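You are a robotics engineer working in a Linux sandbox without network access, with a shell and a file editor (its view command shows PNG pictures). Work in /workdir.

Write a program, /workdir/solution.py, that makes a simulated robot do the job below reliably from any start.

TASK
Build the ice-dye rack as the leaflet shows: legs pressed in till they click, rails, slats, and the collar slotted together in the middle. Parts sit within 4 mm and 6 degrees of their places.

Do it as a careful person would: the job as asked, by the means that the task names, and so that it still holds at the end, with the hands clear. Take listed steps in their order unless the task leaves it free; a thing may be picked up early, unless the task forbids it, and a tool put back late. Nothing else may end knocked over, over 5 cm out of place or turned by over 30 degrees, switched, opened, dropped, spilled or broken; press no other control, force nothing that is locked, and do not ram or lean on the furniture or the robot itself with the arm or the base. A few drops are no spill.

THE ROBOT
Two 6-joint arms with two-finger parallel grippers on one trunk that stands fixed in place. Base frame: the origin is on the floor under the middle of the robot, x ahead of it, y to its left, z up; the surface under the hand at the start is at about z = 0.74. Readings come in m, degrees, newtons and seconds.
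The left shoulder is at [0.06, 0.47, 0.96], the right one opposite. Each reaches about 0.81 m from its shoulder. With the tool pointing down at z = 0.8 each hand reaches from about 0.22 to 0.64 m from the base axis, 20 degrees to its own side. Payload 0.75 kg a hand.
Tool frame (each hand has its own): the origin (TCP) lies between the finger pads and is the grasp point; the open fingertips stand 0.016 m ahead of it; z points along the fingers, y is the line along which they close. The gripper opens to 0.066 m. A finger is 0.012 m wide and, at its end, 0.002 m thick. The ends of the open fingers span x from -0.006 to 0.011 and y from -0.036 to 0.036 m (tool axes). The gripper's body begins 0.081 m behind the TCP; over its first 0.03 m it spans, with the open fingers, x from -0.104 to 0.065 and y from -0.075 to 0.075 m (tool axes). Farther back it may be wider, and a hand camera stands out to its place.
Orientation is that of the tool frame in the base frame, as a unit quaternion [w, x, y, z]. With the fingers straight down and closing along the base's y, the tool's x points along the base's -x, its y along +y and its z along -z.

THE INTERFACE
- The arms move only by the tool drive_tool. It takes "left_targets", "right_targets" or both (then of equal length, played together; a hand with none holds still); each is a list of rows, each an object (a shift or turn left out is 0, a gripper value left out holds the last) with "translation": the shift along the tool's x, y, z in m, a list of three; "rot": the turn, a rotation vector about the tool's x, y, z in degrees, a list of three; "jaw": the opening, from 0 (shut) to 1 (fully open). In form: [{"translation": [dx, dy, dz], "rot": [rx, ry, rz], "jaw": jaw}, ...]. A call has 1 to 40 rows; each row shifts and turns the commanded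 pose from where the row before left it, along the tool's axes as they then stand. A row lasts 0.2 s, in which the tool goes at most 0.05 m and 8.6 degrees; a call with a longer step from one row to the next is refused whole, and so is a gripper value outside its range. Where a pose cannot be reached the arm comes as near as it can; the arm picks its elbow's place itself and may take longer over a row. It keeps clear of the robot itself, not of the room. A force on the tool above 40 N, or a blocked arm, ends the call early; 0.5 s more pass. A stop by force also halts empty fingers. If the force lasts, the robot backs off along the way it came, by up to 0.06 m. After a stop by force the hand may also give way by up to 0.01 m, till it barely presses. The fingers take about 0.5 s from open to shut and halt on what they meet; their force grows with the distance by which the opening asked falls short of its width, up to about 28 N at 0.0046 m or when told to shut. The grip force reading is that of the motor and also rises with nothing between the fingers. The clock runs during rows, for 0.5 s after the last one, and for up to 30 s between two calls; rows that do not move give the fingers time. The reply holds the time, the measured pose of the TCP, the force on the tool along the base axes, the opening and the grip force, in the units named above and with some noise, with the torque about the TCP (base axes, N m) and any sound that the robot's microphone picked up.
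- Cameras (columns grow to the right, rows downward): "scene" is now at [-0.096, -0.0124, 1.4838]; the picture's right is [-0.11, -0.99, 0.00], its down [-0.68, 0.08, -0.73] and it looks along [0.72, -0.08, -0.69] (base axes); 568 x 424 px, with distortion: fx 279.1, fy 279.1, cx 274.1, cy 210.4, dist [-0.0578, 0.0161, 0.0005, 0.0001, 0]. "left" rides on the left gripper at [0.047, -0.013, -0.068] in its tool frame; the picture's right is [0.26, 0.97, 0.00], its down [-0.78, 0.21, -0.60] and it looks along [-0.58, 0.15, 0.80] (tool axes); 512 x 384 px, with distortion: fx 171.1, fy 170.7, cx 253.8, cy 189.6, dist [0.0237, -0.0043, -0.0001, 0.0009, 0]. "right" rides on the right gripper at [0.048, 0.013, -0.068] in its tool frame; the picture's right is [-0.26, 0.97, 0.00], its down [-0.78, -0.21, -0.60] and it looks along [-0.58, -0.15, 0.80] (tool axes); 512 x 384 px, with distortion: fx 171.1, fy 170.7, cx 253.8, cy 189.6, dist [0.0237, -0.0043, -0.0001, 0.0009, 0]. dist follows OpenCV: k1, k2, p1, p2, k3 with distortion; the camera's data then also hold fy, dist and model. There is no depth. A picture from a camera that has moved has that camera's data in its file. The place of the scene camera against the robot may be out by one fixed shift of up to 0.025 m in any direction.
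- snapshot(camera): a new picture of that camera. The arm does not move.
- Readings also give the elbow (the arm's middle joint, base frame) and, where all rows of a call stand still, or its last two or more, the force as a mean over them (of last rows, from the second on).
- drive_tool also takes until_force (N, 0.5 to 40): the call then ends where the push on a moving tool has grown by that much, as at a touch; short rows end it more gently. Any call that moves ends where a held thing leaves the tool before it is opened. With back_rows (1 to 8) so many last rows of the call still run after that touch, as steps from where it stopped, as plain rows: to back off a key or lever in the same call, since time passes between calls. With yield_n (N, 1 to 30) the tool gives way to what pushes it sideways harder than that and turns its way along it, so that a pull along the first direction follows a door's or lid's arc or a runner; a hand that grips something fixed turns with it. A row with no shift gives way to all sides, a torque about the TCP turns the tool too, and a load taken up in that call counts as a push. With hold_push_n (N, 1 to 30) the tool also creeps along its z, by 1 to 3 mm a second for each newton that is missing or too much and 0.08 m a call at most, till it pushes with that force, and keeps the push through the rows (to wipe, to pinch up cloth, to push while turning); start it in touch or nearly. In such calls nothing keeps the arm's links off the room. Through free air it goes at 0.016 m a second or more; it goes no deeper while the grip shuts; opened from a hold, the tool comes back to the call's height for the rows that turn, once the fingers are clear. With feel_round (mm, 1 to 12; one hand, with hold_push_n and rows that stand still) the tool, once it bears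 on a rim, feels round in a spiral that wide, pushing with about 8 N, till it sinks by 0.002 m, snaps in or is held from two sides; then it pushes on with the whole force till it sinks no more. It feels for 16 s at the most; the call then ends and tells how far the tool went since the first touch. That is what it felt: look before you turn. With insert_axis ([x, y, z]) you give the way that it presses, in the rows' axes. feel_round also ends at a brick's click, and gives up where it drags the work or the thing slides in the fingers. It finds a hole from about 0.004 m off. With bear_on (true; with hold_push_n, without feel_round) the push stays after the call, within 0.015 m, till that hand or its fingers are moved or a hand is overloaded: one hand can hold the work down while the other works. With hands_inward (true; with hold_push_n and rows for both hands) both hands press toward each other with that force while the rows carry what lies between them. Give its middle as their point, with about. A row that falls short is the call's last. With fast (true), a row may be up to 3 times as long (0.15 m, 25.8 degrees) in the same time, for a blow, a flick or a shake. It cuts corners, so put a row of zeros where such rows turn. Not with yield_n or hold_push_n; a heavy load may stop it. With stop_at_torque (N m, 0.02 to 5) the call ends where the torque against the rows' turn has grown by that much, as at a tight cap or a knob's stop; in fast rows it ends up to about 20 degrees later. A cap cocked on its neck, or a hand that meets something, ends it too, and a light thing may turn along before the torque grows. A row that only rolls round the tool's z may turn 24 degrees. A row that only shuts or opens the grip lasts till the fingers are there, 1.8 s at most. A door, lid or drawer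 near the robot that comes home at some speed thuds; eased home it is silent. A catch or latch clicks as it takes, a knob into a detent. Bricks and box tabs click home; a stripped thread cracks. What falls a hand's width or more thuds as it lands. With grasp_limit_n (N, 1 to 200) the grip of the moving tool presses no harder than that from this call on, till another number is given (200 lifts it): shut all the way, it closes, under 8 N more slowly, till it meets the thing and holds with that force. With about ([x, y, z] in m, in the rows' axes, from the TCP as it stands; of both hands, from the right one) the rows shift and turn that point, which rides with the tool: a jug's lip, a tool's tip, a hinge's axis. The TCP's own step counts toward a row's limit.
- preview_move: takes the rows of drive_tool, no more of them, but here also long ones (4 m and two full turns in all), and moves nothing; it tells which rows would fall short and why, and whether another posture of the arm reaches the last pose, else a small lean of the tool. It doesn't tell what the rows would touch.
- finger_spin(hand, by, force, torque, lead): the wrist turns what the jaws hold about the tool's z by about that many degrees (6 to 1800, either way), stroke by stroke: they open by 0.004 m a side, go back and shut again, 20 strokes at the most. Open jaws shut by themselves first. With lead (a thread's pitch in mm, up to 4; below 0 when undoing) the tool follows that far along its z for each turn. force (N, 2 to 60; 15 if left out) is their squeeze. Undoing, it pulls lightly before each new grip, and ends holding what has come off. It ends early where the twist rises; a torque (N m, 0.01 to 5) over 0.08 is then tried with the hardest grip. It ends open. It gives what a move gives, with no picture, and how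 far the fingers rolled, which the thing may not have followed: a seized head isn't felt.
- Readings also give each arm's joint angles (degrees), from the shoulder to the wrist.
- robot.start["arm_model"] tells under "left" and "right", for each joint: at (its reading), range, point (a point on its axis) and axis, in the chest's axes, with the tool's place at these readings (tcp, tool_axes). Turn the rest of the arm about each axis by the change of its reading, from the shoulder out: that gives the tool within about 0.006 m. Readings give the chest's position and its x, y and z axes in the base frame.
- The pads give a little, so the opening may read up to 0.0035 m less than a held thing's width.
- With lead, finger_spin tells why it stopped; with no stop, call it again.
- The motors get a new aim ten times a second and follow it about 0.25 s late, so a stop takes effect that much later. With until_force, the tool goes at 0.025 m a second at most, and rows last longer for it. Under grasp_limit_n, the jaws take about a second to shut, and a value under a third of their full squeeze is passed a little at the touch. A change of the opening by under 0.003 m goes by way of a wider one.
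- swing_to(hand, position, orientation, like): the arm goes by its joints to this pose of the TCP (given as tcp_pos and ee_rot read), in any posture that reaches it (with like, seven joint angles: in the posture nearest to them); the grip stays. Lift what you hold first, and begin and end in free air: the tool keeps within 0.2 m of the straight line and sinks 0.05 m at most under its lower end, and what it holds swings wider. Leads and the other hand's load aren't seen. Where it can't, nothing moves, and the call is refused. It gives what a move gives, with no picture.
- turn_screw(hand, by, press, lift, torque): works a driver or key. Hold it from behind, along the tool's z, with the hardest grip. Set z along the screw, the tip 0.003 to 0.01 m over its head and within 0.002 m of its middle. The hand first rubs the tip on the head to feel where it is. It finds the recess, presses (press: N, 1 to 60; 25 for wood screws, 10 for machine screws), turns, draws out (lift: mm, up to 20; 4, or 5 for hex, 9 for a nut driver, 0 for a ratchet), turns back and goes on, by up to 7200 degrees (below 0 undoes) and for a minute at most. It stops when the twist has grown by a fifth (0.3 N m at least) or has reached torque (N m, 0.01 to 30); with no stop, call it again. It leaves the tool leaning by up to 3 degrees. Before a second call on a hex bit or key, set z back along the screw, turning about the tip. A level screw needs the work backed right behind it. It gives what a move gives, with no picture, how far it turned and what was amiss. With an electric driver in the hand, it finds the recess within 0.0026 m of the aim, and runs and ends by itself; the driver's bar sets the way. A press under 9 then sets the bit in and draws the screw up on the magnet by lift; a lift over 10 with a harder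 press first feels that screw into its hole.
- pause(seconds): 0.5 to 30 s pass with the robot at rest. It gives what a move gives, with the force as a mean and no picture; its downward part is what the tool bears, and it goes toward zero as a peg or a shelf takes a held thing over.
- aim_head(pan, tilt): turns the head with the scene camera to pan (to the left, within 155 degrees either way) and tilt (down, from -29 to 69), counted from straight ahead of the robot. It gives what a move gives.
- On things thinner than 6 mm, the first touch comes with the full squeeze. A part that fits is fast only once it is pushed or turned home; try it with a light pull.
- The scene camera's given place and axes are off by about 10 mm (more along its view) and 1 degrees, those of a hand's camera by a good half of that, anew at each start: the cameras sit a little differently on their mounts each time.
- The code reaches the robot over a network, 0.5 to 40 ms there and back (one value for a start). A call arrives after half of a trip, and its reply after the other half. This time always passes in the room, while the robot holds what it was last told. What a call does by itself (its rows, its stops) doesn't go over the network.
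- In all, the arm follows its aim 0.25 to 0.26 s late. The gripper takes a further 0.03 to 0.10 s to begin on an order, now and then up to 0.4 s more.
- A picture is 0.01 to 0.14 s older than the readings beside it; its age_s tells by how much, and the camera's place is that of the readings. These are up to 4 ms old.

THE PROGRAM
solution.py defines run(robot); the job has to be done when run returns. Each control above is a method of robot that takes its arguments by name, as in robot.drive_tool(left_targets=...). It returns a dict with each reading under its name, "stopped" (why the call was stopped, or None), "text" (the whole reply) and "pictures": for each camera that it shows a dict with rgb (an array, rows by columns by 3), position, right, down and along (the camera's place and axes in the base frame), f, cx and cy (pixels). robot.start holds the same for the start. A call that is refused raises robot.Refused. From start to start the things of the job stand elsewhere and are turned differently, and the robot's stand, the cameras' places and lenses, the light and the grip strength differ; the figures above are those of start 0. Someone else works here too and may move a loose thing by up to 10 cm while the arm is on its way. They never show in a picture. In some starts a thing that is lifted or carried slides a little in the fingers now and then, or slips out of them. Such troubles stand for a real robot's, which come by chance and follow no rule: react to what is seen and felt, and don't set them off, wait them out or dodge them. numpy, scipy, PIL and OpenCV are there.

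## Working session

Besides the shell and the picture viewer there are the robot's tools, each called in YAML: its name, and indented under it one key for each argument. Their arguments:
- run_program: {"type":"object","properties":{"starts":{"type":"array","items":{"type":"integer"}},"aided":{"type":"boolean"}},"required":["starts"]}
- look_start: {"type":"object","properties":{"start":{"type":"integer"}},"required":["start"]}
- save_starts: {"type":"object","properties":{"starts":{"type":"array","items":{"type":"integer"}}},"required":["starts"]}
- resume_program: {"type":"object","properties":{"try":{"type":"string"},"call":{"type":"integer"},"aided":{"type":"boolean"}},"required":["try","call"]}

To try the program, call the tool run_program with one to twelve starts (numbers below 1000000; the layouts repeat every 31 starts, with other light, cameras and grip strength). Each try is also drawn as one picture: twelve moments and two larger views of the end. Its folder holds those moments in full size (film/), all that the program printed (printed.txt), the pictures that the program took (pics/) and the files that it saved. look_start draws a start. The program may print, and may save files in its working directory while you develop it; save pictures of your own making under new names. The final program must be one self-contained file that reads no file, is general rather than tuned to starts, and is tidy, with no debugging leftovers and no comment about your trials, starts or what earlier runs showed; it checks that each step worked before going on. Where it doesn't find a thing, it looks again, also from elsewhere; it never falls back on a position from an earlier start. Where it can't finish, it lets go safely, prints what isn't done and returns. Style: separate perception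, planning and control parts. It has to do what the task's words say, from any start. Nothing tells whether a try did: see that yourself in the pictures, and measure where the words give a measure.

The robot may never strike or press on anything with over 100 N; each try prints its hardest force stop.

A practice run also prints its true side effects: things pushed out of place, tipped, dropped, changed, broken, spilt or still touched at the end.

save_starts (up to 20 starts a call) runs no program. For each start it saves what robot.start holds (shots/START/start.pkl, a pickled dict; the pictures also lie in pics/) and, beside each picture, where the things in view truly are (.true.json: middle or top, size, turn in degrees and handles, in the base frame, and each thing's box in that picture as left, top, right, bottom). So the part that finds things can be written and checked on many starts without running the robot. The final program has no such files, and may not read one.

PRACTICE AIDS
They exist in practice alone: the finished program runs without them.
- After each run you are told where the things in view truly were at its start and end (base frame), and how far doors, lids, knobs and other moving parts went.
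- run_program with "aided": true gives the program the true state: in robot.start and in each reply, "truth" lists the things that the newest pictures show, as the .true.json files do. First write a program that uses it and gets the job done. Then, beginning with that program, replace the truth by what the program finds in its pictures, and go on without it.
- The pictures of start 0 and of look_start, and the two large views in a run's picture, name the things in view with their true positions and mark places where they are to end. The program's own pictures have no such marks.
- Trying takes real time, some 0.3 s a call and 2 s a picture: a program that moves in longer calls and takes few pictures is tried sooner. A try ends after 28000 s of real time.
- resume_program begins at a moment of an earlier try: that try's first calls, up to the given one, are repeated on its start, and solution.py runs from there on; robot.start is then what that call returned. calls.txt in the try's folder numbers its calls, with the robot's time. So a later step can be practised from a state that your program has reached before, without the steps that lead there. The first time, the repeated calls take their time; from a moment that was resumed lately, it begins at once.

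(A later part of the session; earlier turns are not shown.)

```bash
cd /workdir; cat src/i_job.py src/z_debug.py tmp/e5.py tmp/off.py
```

```text
# ======================================================================================
# The job
# ======================================================================================
def tool_pose(hand, x, y, z, inward=0, pitch=0):
    """A pose on the hand's own side, with the fingers turned inward and pitched forward from straight down."""
    side = 1 if hand == 'left' else -1
    return pose((x, side * y, z), rot(EZ * -side * inward * DEG) @ rot(EY * -pitch * DEG) @ TOOL_DOWN)


def miss(shape, T, goal):
    """How far the corners of a shape at T lie beside and above their places at goal."""
    offsets = apply(T, shape.corners) - apply(goal, shape.corners)
    return float(np.linalg.norm(offsets[:, :2], axis=1).max()), float(offsets[:, 2].mean())


class Builder:
    PARKED = (0.27, 0.40, 0.98)
    SURVEY = [(0.34, 0.30, 0.96, 0, 0), (0.50, 0.31, 0.94, 0, 15), (0.44, 0.08, 0.94, 20, 15)]

    def __init__(self, robot):
        self.robot, self.belief = robot, Belief(robot.start)
        self.motion, self.planner = Motion(robot, self.belief), Planner(self.belief)
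        self.steps = leaflet_steps()
        self.grasp = None

    # ---- looking -------------------------------------------------------------------
    def shoot(self, camera):
        return self.robot.snapshot(camera=camera)['pictures'][camera]

    def study(self, camera, data, parts, search=()):
        view = View(self.belief, camera, data)
        if camera in HANDS:
            view.align()
        view.track(parts)
        for kind in search:
            view.detect(kind)
        return view

    def look(self, hand, *first):
        """A close look: the parts named, then the pan and the nearest others."""
        belief, here = self.belief, self.belief.pose(hand)[:3, 3]
        others = [p for p in belief.parts[2:] if not p.lost and p not in first and p.parent not in HANDS]
        others.sort(key=lambda p: norm(belief.pose(p)[:3, 3] - here))
        return self.study(hand, self.shoot(hand), list(first) + [belief.pan] * (belief.pan not in first) + others[:3])

    def overview(self):
        self.park(*HANDS)
        self.study('scene', self.shoot('scene'), self.belief.parts, COUNTS)

    def survey(self):
        self.robot.aim_head(pan=0, tilt=50)
        self.overview()
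        for place in self.SURVEY:
            for group in [HANDS] if place[1] > 0.2 else [HANDS[:1], HANDS[1:]]:
                goals = {hand: tool_pose(hand, *(place if hand in group else self.PARKED)) for hand in HANDS}
                self.motion.follow({hand: [self.motion.joints(hand, T)] for hand, T in goals.items()}, FULL_OPENING, rest=2)
                for hand, data in [(hand, self.shoot(hand)) for hand in group]:
                    self.study(hand, data, self.belief.parts, list(COUNTS)[1:])

    # ---- moving --------------------------------------------------------------------
    def travel(self, hand, T, opening=None):
        self.motion.forget_trim(hand)
        return self.motion.follow({hand: self.planner.route(hand, self.motion.joints(hand, T))}, opening)

    def park(self, *hands):
        goals = {hand: self.motion.joints(hand, tool_pose(hand, *self.PARKED)) for hand in hands}
        paths = {hand: self.planner.route(hand, q) for hand, q in goals.items() if norm(q - self.belief.q[hand]) > 8 * DEG}
        if paths:
            self.motion.follow(paths)

    def widest(self, tool, part, least):
        """The fingers open as far as there is room, for the camera's sake."""
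        return next((o for o in (FULL_OPENING, 48) if o > least and self.planner.room(tool, o, part) > 8 * MM), least)

    def settle(self, hand, tool, shape, offset, tolerance, tries=4):
        """Steers until a shape that rides at offset from the tool is where tool() wants it."""
        for _ in range(tries):
            beside, above = miss(shape, self.belief.pose(hand) @ offset, tool() @ offset)
            if beside < tolerance and abs(above) < 2 * MM:
                return True
            self.motion.steer(hand, tool())
        return False

    # ---- taking --------------------------------------------------------------------
    def take(self, part, way):
        """Closes a hand on the part, looking twice on the way. Fails if the part isn't as the plan had it."""
        belief, motion, hand = self.belief, self.motion, way.hand
        planned = belief.pose(part)

        def tool(gap):
            return way.backed_off(belief.pose(part), gap)

        def as_planned():
            change = difference(belief.pose(part), planned)
            return not part.lost and norm(change[:3]) < 12 * MM and norm(change[3:]) < 10 * DEG

        self.travel(hand, tool(0.07), self.widest(tool(0.06), part, way.opening))
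        self.look(hand, part)
        if not as_planned():
            return False
        motion.line(hand, tool(0.018), way.opening, rest=1)
        self.look(hand, part)
        if not as_planned():
            motion.line(hand, way.backed_off(planned, 0.07), pace=0.03)
            return False
        motion.steer(hand, tool(0.008))
        motion.steer(hand, tool(0.001))
        self.settle(hand, lambda: tool(0), part.shape, inv(tool(0)) @ belief.pose(part), 2.5 * MM, 2)
        short = norm(belief.pose(hand)[:3, 3] - tool(0)[:3, 3])
        if short < 4 * MM and abs(motion.grip(hand, 0) - way.grasp.width + 1.5) < 3.5:
            return True
        motion.grip(hand, way.opening)
        motion.line(hand, tool(0.07), pace=0.03)
        belief.loosen(part, belief.wander(part))
        return False

    def hold(self, part, way):
        """The closed fingers centre and square the part; along them it stays as it was."""
        belief = self.belief
        nominal = inv(way.tool(np.eye(4)))
        change = difference(inv(belief.pose(way.hand)) @ belief.pose(part) @ inv(nominal), np.eye(4))
        local = nudged(np.eye(4), change * (1, 0, 1, 0, 1, 0)) @ nominal
        arm = lever(local[:3, 3])
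        belief.put(part, local, arm @ spread(np.array([1.0, 0.3, 1.0]), np.array([0.8, 1.5, 0.8])) @ arm.T, way.hand)
        self.grasp = Grasp(None, way.symmetry[:3, :3] @ way.grasp.approach, way.grasp.width)

    def still_held(self, part):
        """Whether the fingers still stand on the part; if not, it counts as lost below the hand."""
        hand = part.parent
        if hand in HANDS and self.belief.gap[hand] / MM < self.grasp.width - 5:
            self.belief.attach(part, None)
            part.lost = True
            self.motion.grip(hand, FULL_OPENING)
        return part.parent in HANDS

    def pick_up(self, part, way):
        self.park(OTHER[way.hand])
        if not self.take(part, way):
            return False
        self.hold(part, way)
        self.motion.forget_trim(way.hand)
        self.motion.line(way.hand, shifted(self.belief.pose(way.hand), EZ * 0.06), pace=0.02)
        return self.still_held(part)

    def hand_over(self, part, plan):
        belief, motion, giver, grasp = self.belief, self.motion, part.parent, self.grasp
        self.travel(giver, plan.meeting @ inv(part.local))
        motion.steer(giver, plan.meeting @ inv(part.local), rest=2)
        if not self.still_held(part):
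            return False
        belief.loosen(part, 0.1 * belief.wander(part))
        if not self.take(part, plan.taker):
            self.park(plan.taker.hand)
            return False
        away = -belief.pose(part)[:3, :3] @ grasp.approach
        self.hold(part, plan.taker)
        motion.grip(giver, grasp.width + 20)
        motion.line(giver, shifted(belief.pose(giver), away * 0.06), pace=0.02)
        self.park(giver)
        return self.still_held(part)

    # ---- placing -------------------------------------------------------------------
    def deliver(self, part, seat):
        """Takes the held part to a seat, by way of the other hand if need be, and lets go of it there."""
        for _ in range(5):
            if not self.still_held(part):
                return False
            self.grasp.T = inv(part.local)
            plan = self.planner.transfer(part, [Held(part.parent, self.grasp)], self.goal(seat), seat.entry + 0.008)
            if plan is None:
                break
            if plan.taker:
                self.hand_over(part, plan)
            elif self.lower(part, plan.place, seat):
                self.release(part, plan.place)
                return True
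        return False

    def goal(self, seat):
        return self.belief.pose(self.belief.pan) @ seat.T

    def lower(self, part, way, seat):
        """Lines the part up over its seat and lets it down. If it doesn't get home, it is lifted clear again."""
        belief, motion, hand = self.belief, self.motion, way.hand

        def tool(height):
            return shifted(self.goal(seat) @ way.symmetry @ inv(part.local), EZ * height)

        def height():
            return miss(part.shape, belief.pose(part), self.goal(seat) @ way.symmetry)[1]

        self.travel(hand, tool(seat.entry + 0.04))
        if not self.still_held(part):
            return False
        belief.loosen(part, 0.1 * belief.wander(part))
        self.look(hand, belief.pan, part)
        motion.line(hand, tool(seat.entry + 0.012))
        motion.steer(hand, tool(seat.entry + 0.008), rest=1)
        self.look(hand, belief.pan, part)
        motion.steer(hand, tool(seat.entry + 0.004))
        self.settle(hand, lambda: tool(seat.entry + 0.003), part.shape, part.local, 1.1 * MM, 6)
        for level in np.arange(seat.entry, seat.guided - 0.001, -0.003):
            motion.steer(hand, tool(level), gain=0.4)
        motion.line(hand, tool(-0.004), pace=0.005, rest=1)
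        if part.kind == 'leg':
            self.press(part, way, seat, tool, height)
        if height() < 2.5 * MM:
            return True
        motion.forget_trim(hand)
        motion.line(hand, tool(seat.entry + 0.04), pace=0.01)
        return False

    def press(self, part, way, seat, tool, height):
        pass

    def release(self, part, way):
        belief, motion, hand = self.belief, self.motion, way.hand
        motion.line(hand, belief.pose(hand))
        belief.attach(part, belief.pan)
        belief.loosen(part, 0.1 * belief.wander(part))
        belief.loosen(belief.pan, 0.02 * belief.wander(belief.pan))
        motion.grip(hand, way.opening)
        motion.forget_trim(hand)
        above = shifted(belief.pose(hand), EZ * 0.06)
        motion.line(hand, above, pace=0.015)
        motion.follow({hand: []}, FULL_OPENING, rest=2)
        self.look(hand, belief.pan, part)

    def off_seat(self, part, seat):
        """The shift and the turn that lie between a part and its seat."""
        own = inv(self.goal(seat)) @ self.belief.pose(part)
        turn = angle_between(own[:3, 2], EZ) if part.kind == 'leg' else min(norm(rotvec((own @ S)[:3, :3])) for S in symmetries(part.kind))
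        return own[:3, 3], turn

    def fill(self, seat):
        belief = self.belief
        for attempt in range(6):
            loose = [p for p in belief.of_kind(seat.kind) if not p.lost and p.seat is None]
            plans = [(self.planner.transfer(p, self.planner.spots(p, belief.pose(p)), self.goal(seat), seat.entry + 0.008), p) for p in loose]
            plans = [(plan.cost + (p.sightings < 2), plan, p) for plan, p in plans if plan]
            if not plans:
                return False
            _, plan, part = min(plans, key=lambda item: item[0])
            if not self.pick_up(part, plan.pick):
                if part.lost:
                    self.study(plan.pick.hand, self.shoot(plan.pick.hand), [], [seat.kind])
                continue
            if self.deliver(part, seat):
                part.seat = seat
                self.off_seat(part, seat)
                return True
            return False
        return False


# ---------------- debug layer (never part of the final program) ----------------
import pickle, time, os
np.set_printoptions(precision=1, suppress=True, linewidth=200)
KIND={'drip pan':'pan','notched rail':'rail','rack slat':'slat','rack leg':'leg','long collar wall':'long wall','short collar wall':'short wall'}
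class Dbg:
    f=None; n=0; b=None; depth=0; truth=None; calls=[]
def say(*a):
    if Dbg.f is None: Dbg.f=open('debug.txt','w',buffering=1)
    print('%6.1f %4.0f'%(Dbg.b.motion.reply['t'] if Dbg.b else 0,time.process_time()),' '*Dbg.depth,*a,file=Dbg.f)
def name(x):
    if isinstance(x,Part): return '%s%d'%(x.kind[:2],(x.rows.start-66)//6)
    if isinstance(x,Way):
        G=x.grasp.T; return '%s[site %s lean %.0f open %.0f c%.1f]'%(x.hand[0],G[:3,3]*1000,math.degrees(math.asin(np.clip(cross(x.grasp.approach,G[:3,2])@G[:3,1],-1,1))),x.opening,x.cost)
    if isinstance(x,Seat): return 'seat(%s %.0f %.0f)'%(x.kind,*(x.T[:2,3]*1000))
    if isinstance(x,Plan): return 'plan c%.1f %s%s -> %s'%(x.cost,name(x.pick),' HANDOVER' if x.taker else '',name(x.place))
    if isinstance(x,np.ndarray): return str(x[:3,3]*1000) if x.shape==(4,4) else str(x*1000)
    if isinstance(x,(tuple,list)): return '('+' '.join(map(name,x))+')'
    if isinstance(x,float): return '%.4g'%x
    return '' if callable(x) else str(x)
def traced(cls,fn,quiet=False):
    if not hasattr(cls,fn): return
    orig=getattr(cls,fn)
    def wrapper(self,*a,**k):
        if not quiet: say('>',fn,*[name(x) for x in a])
        Dbg.depth+=1
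        try: r=orig(self,*a,**k)
        finally: Dbg.depth-=1
        if r is not None or quiet: say('<',fn,*([name(x) for x in a] if quiet else []),'=',name(r))
        return r
    setattr(cls,fn,wrapper)
for fn in 'fill pick_up take hand_over deliver lower press release survey search arrange_pan drag_pan put_aside set_down review finish'.split(): traced(Builder,fn)
for fn in 'off_seat choose'.split(): traced(Builder,fn,True)
traced(Motion,'grip',True)
_init=Builder.__init__
def init(self,robot):
    _init(self,robot); Dbg.b=self; os.makedirs('looks',exist_ok=True)
    pickle.dump({k:v for k,v in robot.start.items()},open('looks/start.pkl','wb'))
Builder.__init__=init
def state(b):
    e,P,parts=b.save()
    for d in parts:
        d.pop('shape'); d['parent']=b.parts.index(d['parent']) if isinstance(d['parent'],Part) else d['parent']
        d['seat']=d['seat'] and vars(d['seat'])
    return e,P.astype(np.float64),parts,dict(b.q),dict(b.gap),dict(b.seen_at)
_shoot=Builder.shoot
def shoot(self,camera):
    r=self.robot.snapshot(camera=camera); Dbg.truth=r.get('truth'); return r['pictures'][camera]
Builder.shoot=shoot
_study=Builder.study
def study(self,camera,data,parts,search=()):
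    b=self.belief; Dbg.n+=1
    ok,png=cv2.imencode('.png',np.asarray(data['rgb'],np.uint8))
    pickle.dump((state(b),camera,dict(data,rgb=png),[b.parts.index(p) for p in parts],list(search),Dbg.truth),open('looks/%03d.pkl'%Dbg.n,'wb'))
    before={p:inv(b.pose(camera))@b.pose(p) for p in parts if p.local is not None and camera in HANDS}
    v=_study(self,camera,data,parts,search); out=[]
    for p,m in v.matches.items():
        txt='%s:%.2f/%.1f%s'%(name(p),m.score,m.seen,'' if m.good else ' LOST' if p.lost else ' bad')
        if p in before and p in parts[:2]:
            d=difference(inv(b.pose(camera))@b.pose(p),before[p]); txt+=' d%s %s'%(d[:3]*1000,d[3:]/DEG)
        out.append(txt)
    say('look',Dbg.n,camera,' '.join(out))
    return v
Builder.study=study
_send=Motion.send
def send(self,rows,**o):
    r=_send(self,rows,**o); b=self.belief; rep=self.reply
    Dbg.calls.append({k:v for k,v in rep.items() if k not in('truth','pictures')}|{'aim':dict(self.aim),'goal':dict(self.goal),'rows':{h:len(x) for h,x in rows.items()},'opt':o})
    if rep['stopped']: say('STOPPED',rep['stopped'])
    txt=rep['text'].lower()
    for w in('sound','heard','microphone'):
        if w in txt: i=txt.index(w); say('SOUND',rep['text'][max(0,i-10):i+100].replace('\n',' | ')); break
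    return r
Motion.send=send
_steer=Motion.steer
def steer(self,hand,T,*a,**k):
    r=_steer(self,hand,T,*a,**k); d=difference(self.belief.pose(hand),T)
    say('steer z%.1f err'%(T[2,3]*1000),d[:3]*1000,d[3:]/DEG,'F',np.array(self.reply[hand+'_ft_force'])); return r
Motion.steer=steer
def dump(): pickle.dump(Dbg.calls,open('calls.pkl','wb'))
def press(self,part,way,seat,tool,height):
    m=self.motion; h=way.hand
    say('height',height()*1000,'F',m.reply[h+'_ft_force'])
    Dbg.k=getattr(Dbg,'k',0)+1
    if Dbg.k%2:
        for d in np.arange(0.012,0.09,0.008):
            m.line(h,tool(-d)); e=difference(self.belief.pose(h),tool(0))
            say('push',d,'h %.1f'%(height()*1000),e[:3]*1000,e[3:]/DEG,'F',m.reply[h+'_ft_force'],'gap',m.reply[h+'_finger_gap'])
            if 'click' in m.reply['text'] or m.reply['stopped']: say(m.reply['text']); break
    else:
        axis=(self.belief.pose(h)[:3,:3].T@-EZ).tolist()
        m.send({h:[{}]*5},hold_push_n=22,feel_round=3,insert_axis=axis); say(m.reply['text']); e=difference(self.belief.pose(h),tool(0))
        say('h %.1f'%(height()*1000),e[:3]*1000,e[3:]/DEG)
        m.restart(h)
Builder.press=press
def run(robot):
    b=Builder(robot)
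    try:
        b.survey()
        for seat in b.steps[0]: b.fill(seat)
    finally: dump()
import os; os.environ['OMP_NUM_THREADS']=os.environ['OPENBLAS_NUM_THREADS']='1'
import resource; resource.setrlimit(resource.RLIMIT_DATA,(1400<<20,1400<<20))
import sys,pickle,json,time,glob
for f in sorted(glob.glob('/workdir/src/[a-w]_*.py')): exec(compile(open(f).read(),f,'exec'))
np.set_printoptions(precision=2,suppress=True,linewidth=200)
KIND={'drip pan':'pan','notched rail':'rail','rack slat':'slat','rack leg':'leg','long collar wall':'long wall','short collar wall':'short wall'}
def draw(pic,items,flip=True,scale=2,box=None,gamma=1.0):
    im=cv2.resize((255*(pic.rgb/255)**gamma).astype(np.uint8)[:,:,::-1],None,fx=scale,fy=scale,interpolation=cv2.INTER_CUBIC).copy()
    for uv,col in items:
        for u in uv: cv2.circle(im,(int(round((u[0]+0.5)*scale*16-8)),int(round((u[1]+0.5)*scale*16-8))),10,col,-1,cv2.LINE_AA,4)
    if box: im=im[box[1]*scale:box[3]*scale,box[0]*scale:box[2]*scale]
    return im[::-1,::-1].copy() if flip else im
def grid(ims,cols,out='/workdir/tmp/a.png'):
    ims=list(ims); h=max(i.shape[0] for i in ims); w=max(i.shape[1] for i in ims)
    ims=[np.pad(i,((0,h-i.shape[0]),(0,w-i.shape[1]),(0,0))) for i in ims]
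    while len(ims)%cols: ims.append(ims[0]*0)
    cv2.imwrite(out,np.vstack([np.hstack(ims[i:i+cols]) for i in range(0,len(ims),cols)]))
def overlay(v,scale=2,box=None,gamma=1.0):
    it=[]
    for p in v.belief.parts:
        if p.local is None: continue
        e=Edges(v.picture,p.shape,v.inward@v.belief.pose(p),v.in_front(p.shape,v.belief.pose(p),v._blockers(p)),v.cover,spacing=3)
        m=v.matches.get(p); it.append((e.uv,(0,0,255) if p.lost else (0,255,0) if m and m.good else (0,255,255) if m else (255,255,0)))
    return draw(v.picture,it,flip=v.name!='scene',scale=scale,box=box,gamma=gamma)
def compare(b,truth):
    """errors of the belief against truth (mm), and the truth things that are missed"""
    out=[];missed=[];used=set()
    pairs=np.array([b.pose(p)[:3,3]-t['centre'] for t in truth if t['name'] in KIND for p in b.parts if p.kind==KIND[t['name']] and not p.lost] or [np.zeros(3)])
    votes=(np.linalg.norm(pairs[:,None,:2]-pairs[None,:,:2],axis=2)<0.012)*(np.linalg.norm(pairs[:,:2],axis=1)<0.07)[:,None]
    off=pairs[votes[votes.sum(1).argmax()]].mean(0) if votes.any() else np.zeros(3)
    for t in truth:
        if t['name'] not in KIND: continue
        c=[(norm(b.pose(p)[:2,3]-off[:2]-t['centre'][:2]),i,p) for i,p in enumerate(b.parts) if p.kind==KIND[t['name']] and not p.lost and i not in used]
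        if not c or min(c)[0]>0.035: missed.append((KIND[t['name']],t['centre'][:2],t['tilt'])); continue
        _,i,p=min(c); used.add(i); T=b.pose(p); tilt=math.degrees(math.acos(np.clip(T[2,2],-1,1)))
        out.append((p,(T[:3,3]-t['centre']-off)*1000,0 if p.kind=='slat' else tilt-t['tilt']))
    false=[(p.kind,b.pose(p)[:3,3].round(3).tolist()) for i,p in enumerate(b.parts) if i and not p.lost and i not in used]
    compare.off=off
    return out,missed,false
```

View /workdir/start0/pics/000_scene.png

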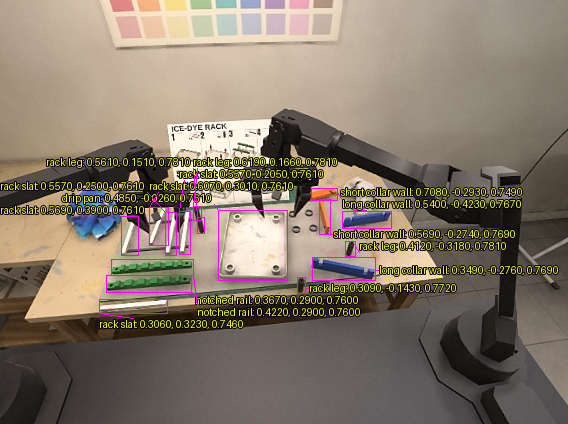

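run_program:
  starts: [7,3,4,1]
  aided: true

```text
start 7: the program ran to its end; ended at 194 s after 145 calls; force stops 2, the hardest at 40 N; side effects: none; picture: runs/012_start7/film.png
truly, at the start (base frame, m): drip pan middle [0.516, -0.004, 0.761], turned -87.0 degrees; notched rail middle [0.364, 0.346, 0.76], turned 91.0 degrees; notched rail middle [0.348, 0.029, 0.76], turned 73.0 degrees; rack slat middle [0.557, 0.385, 0.761], turned -90.0 degrees; rack slat middle [0.481, 0.354, 0.76], turned 89.0 degrees; rack slat middle [0.48, 0.3, 0.76], turned -100.0 degrees; rack slat middle [0.557, 0.25, 0.761], turned -90.0 degrees; rack slat middle [0.557, 0.205, 0.761], turned -90.0 degrees; long collar wall middle [0.375, -0.373, 0.769], turned 77.0 degrees; short collar wall middle [0.666, -0.14, 0.769], turned 93.0 degrees; long collar wall middle [0.469, -0.414, 0.767], turned 85.0 degrees; short collar wall middle [0.571, -0.436, 0.765], turned -87.0 degrees; rack leg middle [0.515, -0.421, 0.772], turned 116.0 degrees; rack leg middle [0.308, -0.171, 0.772], turned 54.0 degrees; rack leg middle [0.691, -0.277, 0.772], turned 119.0 degrees; rack leg middle [0.442, -0.222, 0.781], turned -52.0 degrees
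truly, at the end (base frame, m): drip pan middle [0.538, 0.01, 0.761], turned -83.0 degrees; notched rail middle [0.377, 0.358, 0.76], turned 91.0 degrees; notched rail middle [0.365, 0.04, 0.76], turned 74.0 degrees; rack slat middle [0.57, 0.399, 0.761], turned -89.0 degrees; rack slat middle [0.493, 0.367, 0.76], turned 90.0 degrees; rack slat middle [0.493, 0.313, 0.76], turned -99.0 degrees; rack slat middle [0.572, 0.264, 0.761], turned -89.0 degrees; rack slat middle [0.572, 0.219, 0.761], turned -89.0 degrees; long collar wall middle [0.397, -0.361, 0.769], turned 77.0 degrees; short collar wall middle [0.685, -0.124, 0.769], turned 93.0 degrees; long collar wall middle [0.489, -0.405, 0.767], turned 77.0 degrees; short collar wall middle [0.582, -0.435, 0.765], turned -96.0 degrees; rack leg middle [0.459, 0.106, 0.792], turned 111.0 degrees; rack leg middle [0.308, -0.171, 0.772], turned 54.0 degrees; rack leg middle [0.483, -0.103, 0.79], turned -132.0 degrees; rack board middle [0.518, 0.028, 0.748], turned -89.0 degrees

start 3: the program ran to its end; ended at 129 s after 95 calls; force stops 2, the hardest at 44 N; side effects: none; picture: runs/012_start3/film.png
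truly, at the start (base frame, m): drip pan middle [0.477, -0.035, 0.761], turned -90.0 degrees; notched rail middle [0.31, 0.287, 0.76], turned 86.0 degrees; notched rail middle [0.372, 0.24, 0.76], turned -90.0 degrees; rack slat middle [0.507, 0.335, 0.761], turned -90.0 degrees; rack slat middle [0.507, 0.29, 0.761], turned -90.0 degrees; rack slat middle [0.507, 0.245, 0.761], turned -90.0 degrees; rack slat middle [0.507, 0.2, 0.761], turned -90.0 degrees; rack slat middle [0.507, 0.155, 0.761], turned -90.0 degrees; long collar wall middle [0.332, -0.011, 0.769], turned 90.0 degrees; short collar wall middle [0.586, -0.349, 0.769], turned -155.0 degrees; long collar wall middle [0.363, -0.353, 0.769], turned -64.0 degrees; short collar wall middle [0.474, -0.406, 0.769], turned -70.0 degrees; rack leg middle [0.546, -0.429, 0.781], turned 169.0 degrees; rack leg middle [0.292, 0.005, 0.781], turned 145.0 degrees; rack leg middle [0.341, -0.221, 0.781], turned 4.0 degrees; rack leg middle [0.716, -0.285, 0.772], turned -81.0 degrees
truly, at the end (base frame, m): drip pan middle [0.48, -0.031, 0.761], turned -89.0 degrees; notched rail middle [0.311, 0.288, 0.76], turned 86.0 degrees; notched rail middle [0.374, 0.241, 0.76], turned -90.0 degrees; rack slat middle [0.509, 0.337, 0.761], turned -90.0 degrees; rack slat middle [0.509, 0.292, 0.761], turned -90.0 degrees; rack slat middle [0.509, 0.247, 0.761], turned -90.0 degrees; rack slat middle [0.509, 0.202, 0.761], turned -90.0 degrees; rack slat middle [0.509, 0.157, 0.761], turned -90.0 degrees; long collar wall middle [0.334, -0.01, 0.769], turned 90.0 degrees; short collar wall middle [0.59, -0.347, 0.769], turned -155.0 degrees; long collar wall middle [0.367, -0.352, 0.769], turned -64.0 degrees; short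 collar wall middle [0.478, -0.404, 0.769], turned -70.0 degrees; rack leg middle [0.549, -0.135, 0.791], turned -174.0 degrees; rack leg middle [0.294, 0.006, 0.781], turned 145.0 degrees; rack leg middle [0.414, -0.137, 0.79], turned 6.0 degrees; rack leg middle [0.716, -0.285, 0.772], turned -81.0 degrees

start 4: the program ran to its end; ended at 193 s after 144 calls; force stops 2, the hardest at 40 N; side effects: none; picture: runs/012_start4/film.png
truly, at the start (base frame, m): drip pan middle [0.551, -0.012, 0.761], turned -87.0 degrees; notched rail middle [0.367, 0.29, 0.76], turned -90.0 degrees; notched rail middle [0.422, 0.29, 0.76], turned -90.0 degrees; rack slat middle [0.557, 0.385, 0.761], turned -90.0 degrees; rack slat middle [0.557, 0.34, 0.761], turned -90.0 degrees; rack slat middle [0.557, 0.295, 0.761], turned -90.0 degrees; rack slat middle [0.557, 0.25, 0.761], turned -90.0 degrees; rack slat middle [0.557, 0.205, 0.761], turned -90.0 degrees; long collar wall middle [0.328, -0.308, 0.769], turned -78.0 degrees; short collar wall middle [0.56, -0.348, 0.769], turned 162.0 degrees; long collar wall middle [0.442, -0.26, 0.769], turned -90.0 degrees; short collar wall middle [0.412, -0.359, 0.769], turned 90.0 degrees; rack leg middle [0.38, -0.362, 0.781], turned 159.0 degrees; rack leg middle [0.405, -0.086, 0.781], turned 179.0 degrees; rack leg middle [0.562, -0.404, 0.772], turned -37.0 degrees; rack leg middle [0.49, -0.297, 0.781], turned 61.0 degrees
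truly, at the end (base frame, m): drip pan middle [0.555, -0.006, 0.761], turned -83.0 degrees; notched rail middle [0.37, 0.292, 0.76], turned -90.0 degrees; notched rail middle [0.425, 0.292, 0.76], turned -90.0 degrees; rack slat middle [0.56, 0.388, 0.761], turned -90.0 degrees; rack slat middle [0.56, 0.343, 0.761], turned -90.0 degrees; rack slat middle [0.56, 0.298, 0.761], turned -90.0 degrees; rack slat middle [0.56, 0.253, 0.761], turned -90.0 degrees; rack slat middle [0.561, 0.208, 0.761], turned -90.0 degrees; long collar wall middle [0.334, -0.306, 0.769], turned -77.0 degrees; short collar wall middle [0.566, -0.345, 0.769], turned 163.0 degrees; long collar wall middle [0.448, -0.258, 0.769], turned -90.0 degrees; short collar wall middle [0.418, -0.357, 0.769], turned 90.0 degrees; rack leg middle [0.474, 0.09, 0.791], turned 70.0 degrees; rack leg middle [0.636, -0.101, 0.791], turned 127.0 degrees; rack leg middle [0.501, -0.119, 0.791], turned 148.0 degrees; rack board middle [0.504, 0.018, 0.748], turned -90.0 degrees

start 1: the program ran to its end; ended at 235 s after 190 calls; force stops 4, the hardest at 48 N; side effects: airer was pushed out of place; picture: runs/012_start1/film.png
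truly, at the start (base frame, m): drip pan middle [0.527, -0.135, 0.761], turned -90.0 degrees; notched rail middle [0.359, 0.106, 0.76], turned -106.0 degrees; notched rail middle [0.422, 0.14, 0.76], turned -90.0 degrees; rack slat middle [0.557, 0.235, 0.761], turned -90.0 degrees; rack slat middle [0.557, 0.19, 0.761], turned -90.0 degrees; rack slat middle [0.557, 0.145, 0.761], turned -90.0 degrees; rack slat middle [0.557, 0.1, 0.761], turned -90.0 degrees; rack slat middle [0.557, 0.055, 0.761], turned -90.0 degrees; long collar wall middle [0.468, -0.397, 0.769], turned -8.0 degrees; short collar wall middle [0.652, -0.437, 0.769], turned 162.0 degrees; long collar wall middle [0.35, -0.3, 0.769], turned 88.0 degrees; short collar wall middle [0.521, -0.527, 0.769], turned 174.0 degrees; rack leg middle [0.381, -0.232, 0.781], turned -170.0 degrees; rack leg middle [0.656, -0.174, 0.781], turned -127.0 degrees; rack leg middle [0.617, -0.532, 0.781], turned -179.0 degrees; rack leg middle [0.41, -0.354, 0.781], turned 42.0 degrees
truly, at the end (base frame, m): drip pan middle [0.567, -0.105, 0.77], turned -71.0 degrees; notched rail middle [0.364, 0.11, 0.76], turned -106.0 degrees; notched rail middle [0.428, 0.144, 0.76], turned -90.0 degrees; rack slat middle [0.563, 0.239, 0.761], turned -90.0 degrees; rack slat middle [0.563, 0.194, 0.761], turned -90.0 degrees; rack slat middle [0.563, 0.149, 0.761], turned -90.0 degrees; rack slat middle [0.563, 0.104, 0.761], turned -90.0 degrees; rack slat middle [0.568, 0.06, 0.761], turned -90.0 degrees; long collar wall middle [0.473, -0.393, 0.769], turned -8.0 degrees; short collar wall middle [0.657, -0.433, 0.769], turned 162.0 degrees; long collar wall middle [0.355, -0.296, 0.769], turned 88.0 degrees;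 rack leg middle [0.534, -0.227, 0.793], turned -119.0 degrees; rack leg middle [0.467, -0.028, 0.793], turned -94.0 degrees; rack leg middle [0.491, -0.155, 0.763], turned -161.0 degrees; rack board middle [0.505, -0.131, 0.748], turned -90.0 degrees; ice rack leaflet middle [0.795, -0.137, 0.873], turned -89.0 degrees
```

```bash
cd /workdir; cut -c1-230 runs/012_start3/debug.txt | head -120
```

```text
   0.0    1  > survey
   3.9   10   look 1 scene bo0:0.83/1.0 pa1:0.69/1.0 ra2:0.85/1.0 ra3:0.84/1.0 lo4:0.95/1.0 lo5:0.92/1.0 sh7:0.85/1.0 sh8:0.86/1.0 sl10:0.95/1.0 sl11:0.95/1.0 sl12:0.95/1.0 sl13:0.95/1.0 sl14:0.95/1.0 le17:0.78/1.0 le18:0.89/1.0 l
  14.6   12   look 2 left bo0:0.67/0.3 d[-17.6  -4.9  -7.3] [ 2.3  2.6 -5.9] pa1:0.79/0.2 d[-20.5  -0.1  -5.9] [ 2.3  2.6 -5.8] ra2:0.83/1.0 ra3:0.86/1.0 lo4:0.86/0.3 sl10:0.97/1.0 sl11:0.97/1.0 sl12:0.92/0.3 sl13:0.84/0.1 sl14:0.
  14.6   15   look 3 right bo0:0.88/0.3 d[-6.   3.5  0.4] [ 0.2 -1.6 -0.2] pa1:0.83/0.3 d[-6.9  3.2 -0.3] [ 0.2 -1.6 -0. ] lo4:0.89/0.5 lo5:0.88/0.9 sh8:0.88/0.9 le19:0.84/1.0
  21.4   17   look 4 left bo0:0.92/0.3 d[-2.4 -0.8 -2. ] [0.2 0.1 0. ] pa1:0.90/0.2 d[-2.  -0.6 -2. ] [ 0.2  0.1 -0. ] sl10:0.98/0.8 sl11:0.98/0.7 sl12:0.98/0.6 sl13:0.98/0.6 sl14:0.98/0.8
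  21.4   20   look 5 right bo0:0.85/0.3 d[-1.4  0.8 -1.2] [-0.1  0.3  0.1] pa1:0.93/0.2 d[-0.9  0.5 -1.2] [-0.1  0.3  0.1] sh7:0.93/1.0 sh8:0.97/1.0 le17:0.88/1.0 le18:0.89/1.0 le21:0.81/0.6
  29.3   22   look 6 left bo0:0.86/0.2 d[1.  3.2 0.7] [-0.1  0.4  0.2] pa1:0.90/0.7 d[1.2 3.3 0.9] [-0.1  0.4  0.2] sl10:0.99/1.0 sl11:0.99/1.0 sl12:0.98/1.0 sl13:0.98/1.0 sl14:0.98/0.7
  34.4   24   look 7 right bo0:0.87/0.1 d[ 1.  -1.1 -0.5] [-0.1  0.3 -0.1] pa1:0.95/0.7 d[ 1.2 -1.2 -0.4] [-0.1  0.3 -0.1] ra2:0.87/0.2 sl12:0.98/0.6 sl13:0.98/0.6
  34.4   24  > fill seat(leg -105 -68)
  34.4   25   > pick_up le17 r[site [ 0.7  0.  13. ] lean -15 open 40 c0.0]
  34.4   25    > take le17 r[site [ 0.7  0.  13. ] lean -15 open 40 c0.0]
  39.8   25     look 8 right le17:0.83/1.0 d[ 0.5 -0.7 -0.7] [0.1 0.  0.2] le21:0.61/0.5 sh7:0.92/0.7
  41.4   25     look 9 right le17:0.88/1.0 d[ 0.3  0.1 -0. ] [ 0.   0.1 -0.1] le21:0.67/0.3 sh8:0.95/0.2 sh7:0.90/0.2
  42.3   25     steer z801.4 err [-0.8  1.2 -1.5] [0.6 0.1 0. ] F [ 1.  -0.8  2.8]
  43.0   25     steer z794.4 err [-0.5  0.4 -1.3] [ 0.1 -0.1  0.1] F [ 0.8 -0.5  1.2]
  43.9   25     < grip right 0 = 16.4
  43.9   25    < take = True
  45.0   25   < pick_up = True
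  45.0   25   > deliver le17 seat(leg -105 -68)
  45.0   25    > lower le17 r[site [-0.2 -0.4 12. ] lean -15 open 40 c0.2] seat(leg -105 -68)
  47.8   25     look 10 right pa1:0.86/0.2 d[ 0.6 -0.7  0.5] [ 0.   0.1 -0.1] le17:0.80/0.6 d[-0.3 -0.1  0.6] [ 0.   0.4 -0. ] le18:0.89/1.0
  49.8   25     steer z824.3 err [-0.5  0.3 -2.6] [-0.2  0.   0.1] F [0.3 1.1 2.3]
  49.8   25     look 11 right pa1:0.67/0.2 d[ 0.1 -0.2  0.1] [0.  0.1 0. ] le17:0.69/0.6 d[-0.   0.   0.1] [-0.   0.1  0. ] le18:0.89/0.7
  50.6   25     steer z820.3 err [-1.6 -0.2 -2.2] [-0.2  0.5  0.2] F [-1.5 -1.7  1. ]
  51.3   25     steer z819.3 err [-0.1  0.9 -1.2] [0.2 0.1 0.1] F [0.8 0.9 1.1]
  52.2   25     steer z816.3 err [-0.8  0.2 -0.4] [0.2 0.  0.1] F [-0.1 -0.1  1.7]
  52.9   25     steer z813.3 err [-0.6  0.4  1. ] [0.2 0.1 0. ] F [-1.   0.3  2.2]
  54.7   25     SOUND .1, 49.9] | heard: snap
  54.7   25     height 5.277918981172802 F [-8.2, -5.7, 11.9]
  55.4   25     push 0.012 h 5.2 [2.1 1.3 5.2] [ 0.5 -0.5 -0.1] F [-12.1, -8.9, 18.0] gap 0.0164
  56.1   25     push 0.02 h 3.6 [4.2 2.7 3.6] [ 0.8 -1.1 -0.1] F [-12.0, -9.5, 22.0] gap 0.0164
  56.8   25     push 0.028 h 0.1 [5.7 4.3 0.1] [ 1.2 -1.6 -0.2] F [-14.3, -9.5, 23.8] gap 0.0164
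  57.5   25     push 0.036000000000000004 h -4.4 [ 7.4  5.8 -4.4] [ 1.4 -2.  -0.3] F [-12.8, -8.0, 24.1] gap 0.0164
  58.2   25     push 0.044 h -7.8 [ 8.7  6.9 -7.9] [ 1.8 -2.5 -0.3] F [-13.2, -9.5, 26.0] gap 0.0164
  59.3   25     STOPPED stopped in row 1 (right hand): the force on the tool passed its limit at 40 N (the readings are from after the stop); the commanded pose is now the measured one
  59.3   25     SOUND .1, 49.9] | heard: pop | stops so far: 1, the hardest at 40 N | stopped in row 1 (right hand): the force on the tool
  59.3   25     push 0.052000000000000005 h -7.5 [10.5  8.1 -7.5] [ 1.9 -2.5 -0.3] F [1.8, 2.3, 0.8] gap 0.0164
  59.3   25     t: 59.3
left_tcp_pos: [0.2585, 0.3954, 0.9834]
left_ee_rot: [-0.011, -0.045, 0.998, -0.041]
left_ft_force: [0.3, -0.4, -0.5]
left_ft_torque: [-0.04, -0.14, 0.01]
left_finger_gap: 0.0659
left_finger_force: 0.1
left_joint angles: [16.0, -26.5, 0.0, 130.5, 5.0, 75.8, 19.9]
left_elbow: [-0.0169, 0.492, 1.2551]
right_tcp_pos: [0.5542, -0.1311, 0.7901]
right_ee_rot: [0.157, -0.377, 0.911, 0.054]
right_ft_force: [1.8, 2.3, 0.8]
right_ft_torque: [-0.08, 0.08, 0.02]
right_finger_gap: 0.0164
right_finger_force: 33.6
right_joint angles: [33.6, 48.9, 0.0, 67.5, 3.6, 44.7, -13.5]
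right_elbow: [0.281, -0.323, 1.1119]
right joints allow a turn about the tool's z of: [190.0, -160.0]
chest position: [0.0001, 0.0, 0.96]
chest axes: [[1.0, 0.0001, 0.0], [-0.0001, 1.0, 0.0], [0.0, 0.0, 1.0]]
head pan, tilt: [0.1, 49.9]
heard: pop
stops so far: 1, the hardest at 40 N
stopped in row 1 (right hand): the force on the tool passed its limit at 40 N (the readings are from after the stop); the commanded pose is now the measured one
  59.3   25    < lower = True
  59.3   25    > release le17 r[site [-0.2 -0.4 12. ] lean -15 open 40 c0.2]
  60.0   25     SOUND .1, 49.9] | heard: snap | stops so far: 1, the hardest at 40 N
  61.7   25     < grip right 40 = 40.2
  64.2   25     look 12 right pa1:0.64/0.2 d[-3.9 -0.9  1.2] [-0.2 -0.  -0.4] le17:0.71/0.7 d[ 0.8 -1.2 -5.8] [-0.6  2.7 -0.3] le18:0.88/0.8
  64.2   25   < deliver = True
  64.2   25   < off_seat le17 seat(leg -105 -68) = ([ 3.3 -5.9 -2.5] 0.01255)
  64.2   25  < fill = True
  64.2   25  > fill seat(leg -105 68)
  64.2   27   > pick_up le19 r[site [ 3.1  0.  12. ] lean 15 open 40 c0.0]
  64.2   27    > take le19 r[site [ 3.1  0.  12. ] lean 15 open 40 c0.0]
  67.9   27     look 13 right le19:0.74/1.0 d[-3.1 -1.5 -1.3] [ 0.1 -0.1 -0. ] pa1:0.81/0.7 d[-1.3 -0.5 -1.7] [ 0.1 -0.  -0.1] lo5:0.95/1.0 le17:0.86/0.7
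  69.7   27     look 14 right le19:0.81/1.0 d[0.  0.  0.2] [-0.   0.   0.1] pa1:0.76/0.4 d[-0.  -0.2  0.9] [-0.1  0.1  0.1] lo5:0.81/0.7 le17:0.93/0.4
  70.8   27     steer z801.0 err [-0.1 -0.2  0.6] [ 0.1 -0.6  0.2] F [0.7 0.  2.4]
  71.5   27     steer z794.0 err [-0.9 -1.6 -0.9] [-0.2 -0.1  0.1] F [-1.3 -1.5  1.7]
  72.4   27     < grip right 0 = 16.4
  72.4   27    < take = True
  73.5   27   < pick_up = True
  73.5   27   > deliver le19 seat(leg -105 68)
  73.5   27    > lower le19 r[site [-0.4 -1.3 11.6] lean 15 open 40 c0.1] seat(leg -105 68)
  75.1   27     look 15 right pa1:0.89/0.4 d[ 0.8  0.9 -0.3] [-0.2 -0.2 -0. ] le19:0.50/0.4 bad d[ 0. -0.  0.] [-0.  0.  0.] lo4:0.85/0.7 le20:0.23/0.8 LOST
  77.1   27     steer z823.3 err [-2.1 -0.7 -1.9] [-0.2  0.2 -0.2] F [-2.  -0.8  1.5]
  77.1   28     look 16 right pa1:0.92/0.3 d[ 0.3 -0.2  0. ] [-0. -0. -0.] le19:0.66/0.4 d[-0.   0.  -0.6] [ 0.2 -0.4  0.1] lo4:0.88/0.6 lo5:0.83/0.0
  78.0   28     steer z818.7 err [-0.8 -0.8 -0.7] [-0.  -0.3 -0.2] F [-1.7 -1.7  1.6]
  78.7   28     steer z817.7 err [-1.2 -0.7 -2.3] [-0.3  0.3  0.3] F [-6.1 -5.5  1.1]
  79.4   28     steer z817.7 err [ 0.1 -0.  -2.1] [-0.2  0.1  0.3] F [0.2 0.1 0.5]
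  80.1   28     steer z817.7 err [ 0.2 -0.  -2.2] [-0.2  0.1  0.3] F [-0.2  1.2  0.8]
  80.8   28     steer z817.7 err [ 0.2 -0.  -2.2] [ 0.1  0.3 -0. ] F [-1.9 -0.4  0.4]
  81.5   28     steer z817.7 err [ 0.1 -0.2 -2.2] [ 0.1  0.3 -0. ] F [-1.4 -1.  -0.3]
  82.3   28     steer z817.7 err [-0.2 -0.4 -2.1] [-0.2  0.3  0. ] F [ 2.6  1.4 -0.3]
  83.0   28     steer z814.7 err [0.4 0.1 0.6] [ 0.1  0.2 -0. ] F [ 2.4  2.5 -0.3]
  83.7   28     steer z811.7 err [0.4 0.1 1.1] [ 0.3  0.1 -0. ] F [2.9 2.2 0.8]
  85.4   28     SOUND .1, 49.9] | heard: snap | stops so far: 1, the hardest at 40 N
  85.4   28     height 6.444821231972542 F [-2.4, -3.4, 14.1]
 102.1   28     t: 102.1
left_tcp_pos: [0.2585, 0.395, 0.9832]
left_ee_rot: [-0.011, -0.043, 0.998, -0.04]
left_ft_force: [-0.2, 0.3, -0.1]
left_mean force: [-0.41, 0.34, 0.26]
left_ft_torque: [0.0, -0.01, -0.01]
left_finger_gap: 0.0659
left_finger_force: 0.0
left_joint angles: [16.2, -26.4, 0.0, 130.5, 4.9, 75.8, 19.9]
left_elbow: [-0.0169, 0.492, 1.2551]
right_tcp_pos: [0.4114, -0.1324, 0.8009]
right_ee_rot: [-0.116, -0.259, 0.958, -0.037]
right_ft_force: [-4.8, -10.4, 7.2]
right_mean force: [0.46, -2.38, 9.78]
right_ft_torque: [0.25, -0.01, 0.01]
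right_finger_gap: 0.0164
right_finger_force: 33.1
right_joint angles: [42.9, 47.6, 0.0, 66.8, 2.5, 79.4, 11.8]
right_elbow: [0.252, -0.2919, 1.118]
right joints allow a turn about the tool's z of: [160.0, -180.0]
the right tool went since the first touch: [-0.0029, 0.0037, -0.0004]
chest position: [0.0, -0.0001, 0.96]
chest axes: [[1.0, 0.0, 0.0001], [0.0, 1.0, 0.0001], [-0.0001, -0.0001, 1.0]]
head pan, tilt: [0.1, 49.9]
stops so far: 1, the hardest at 40 N
```

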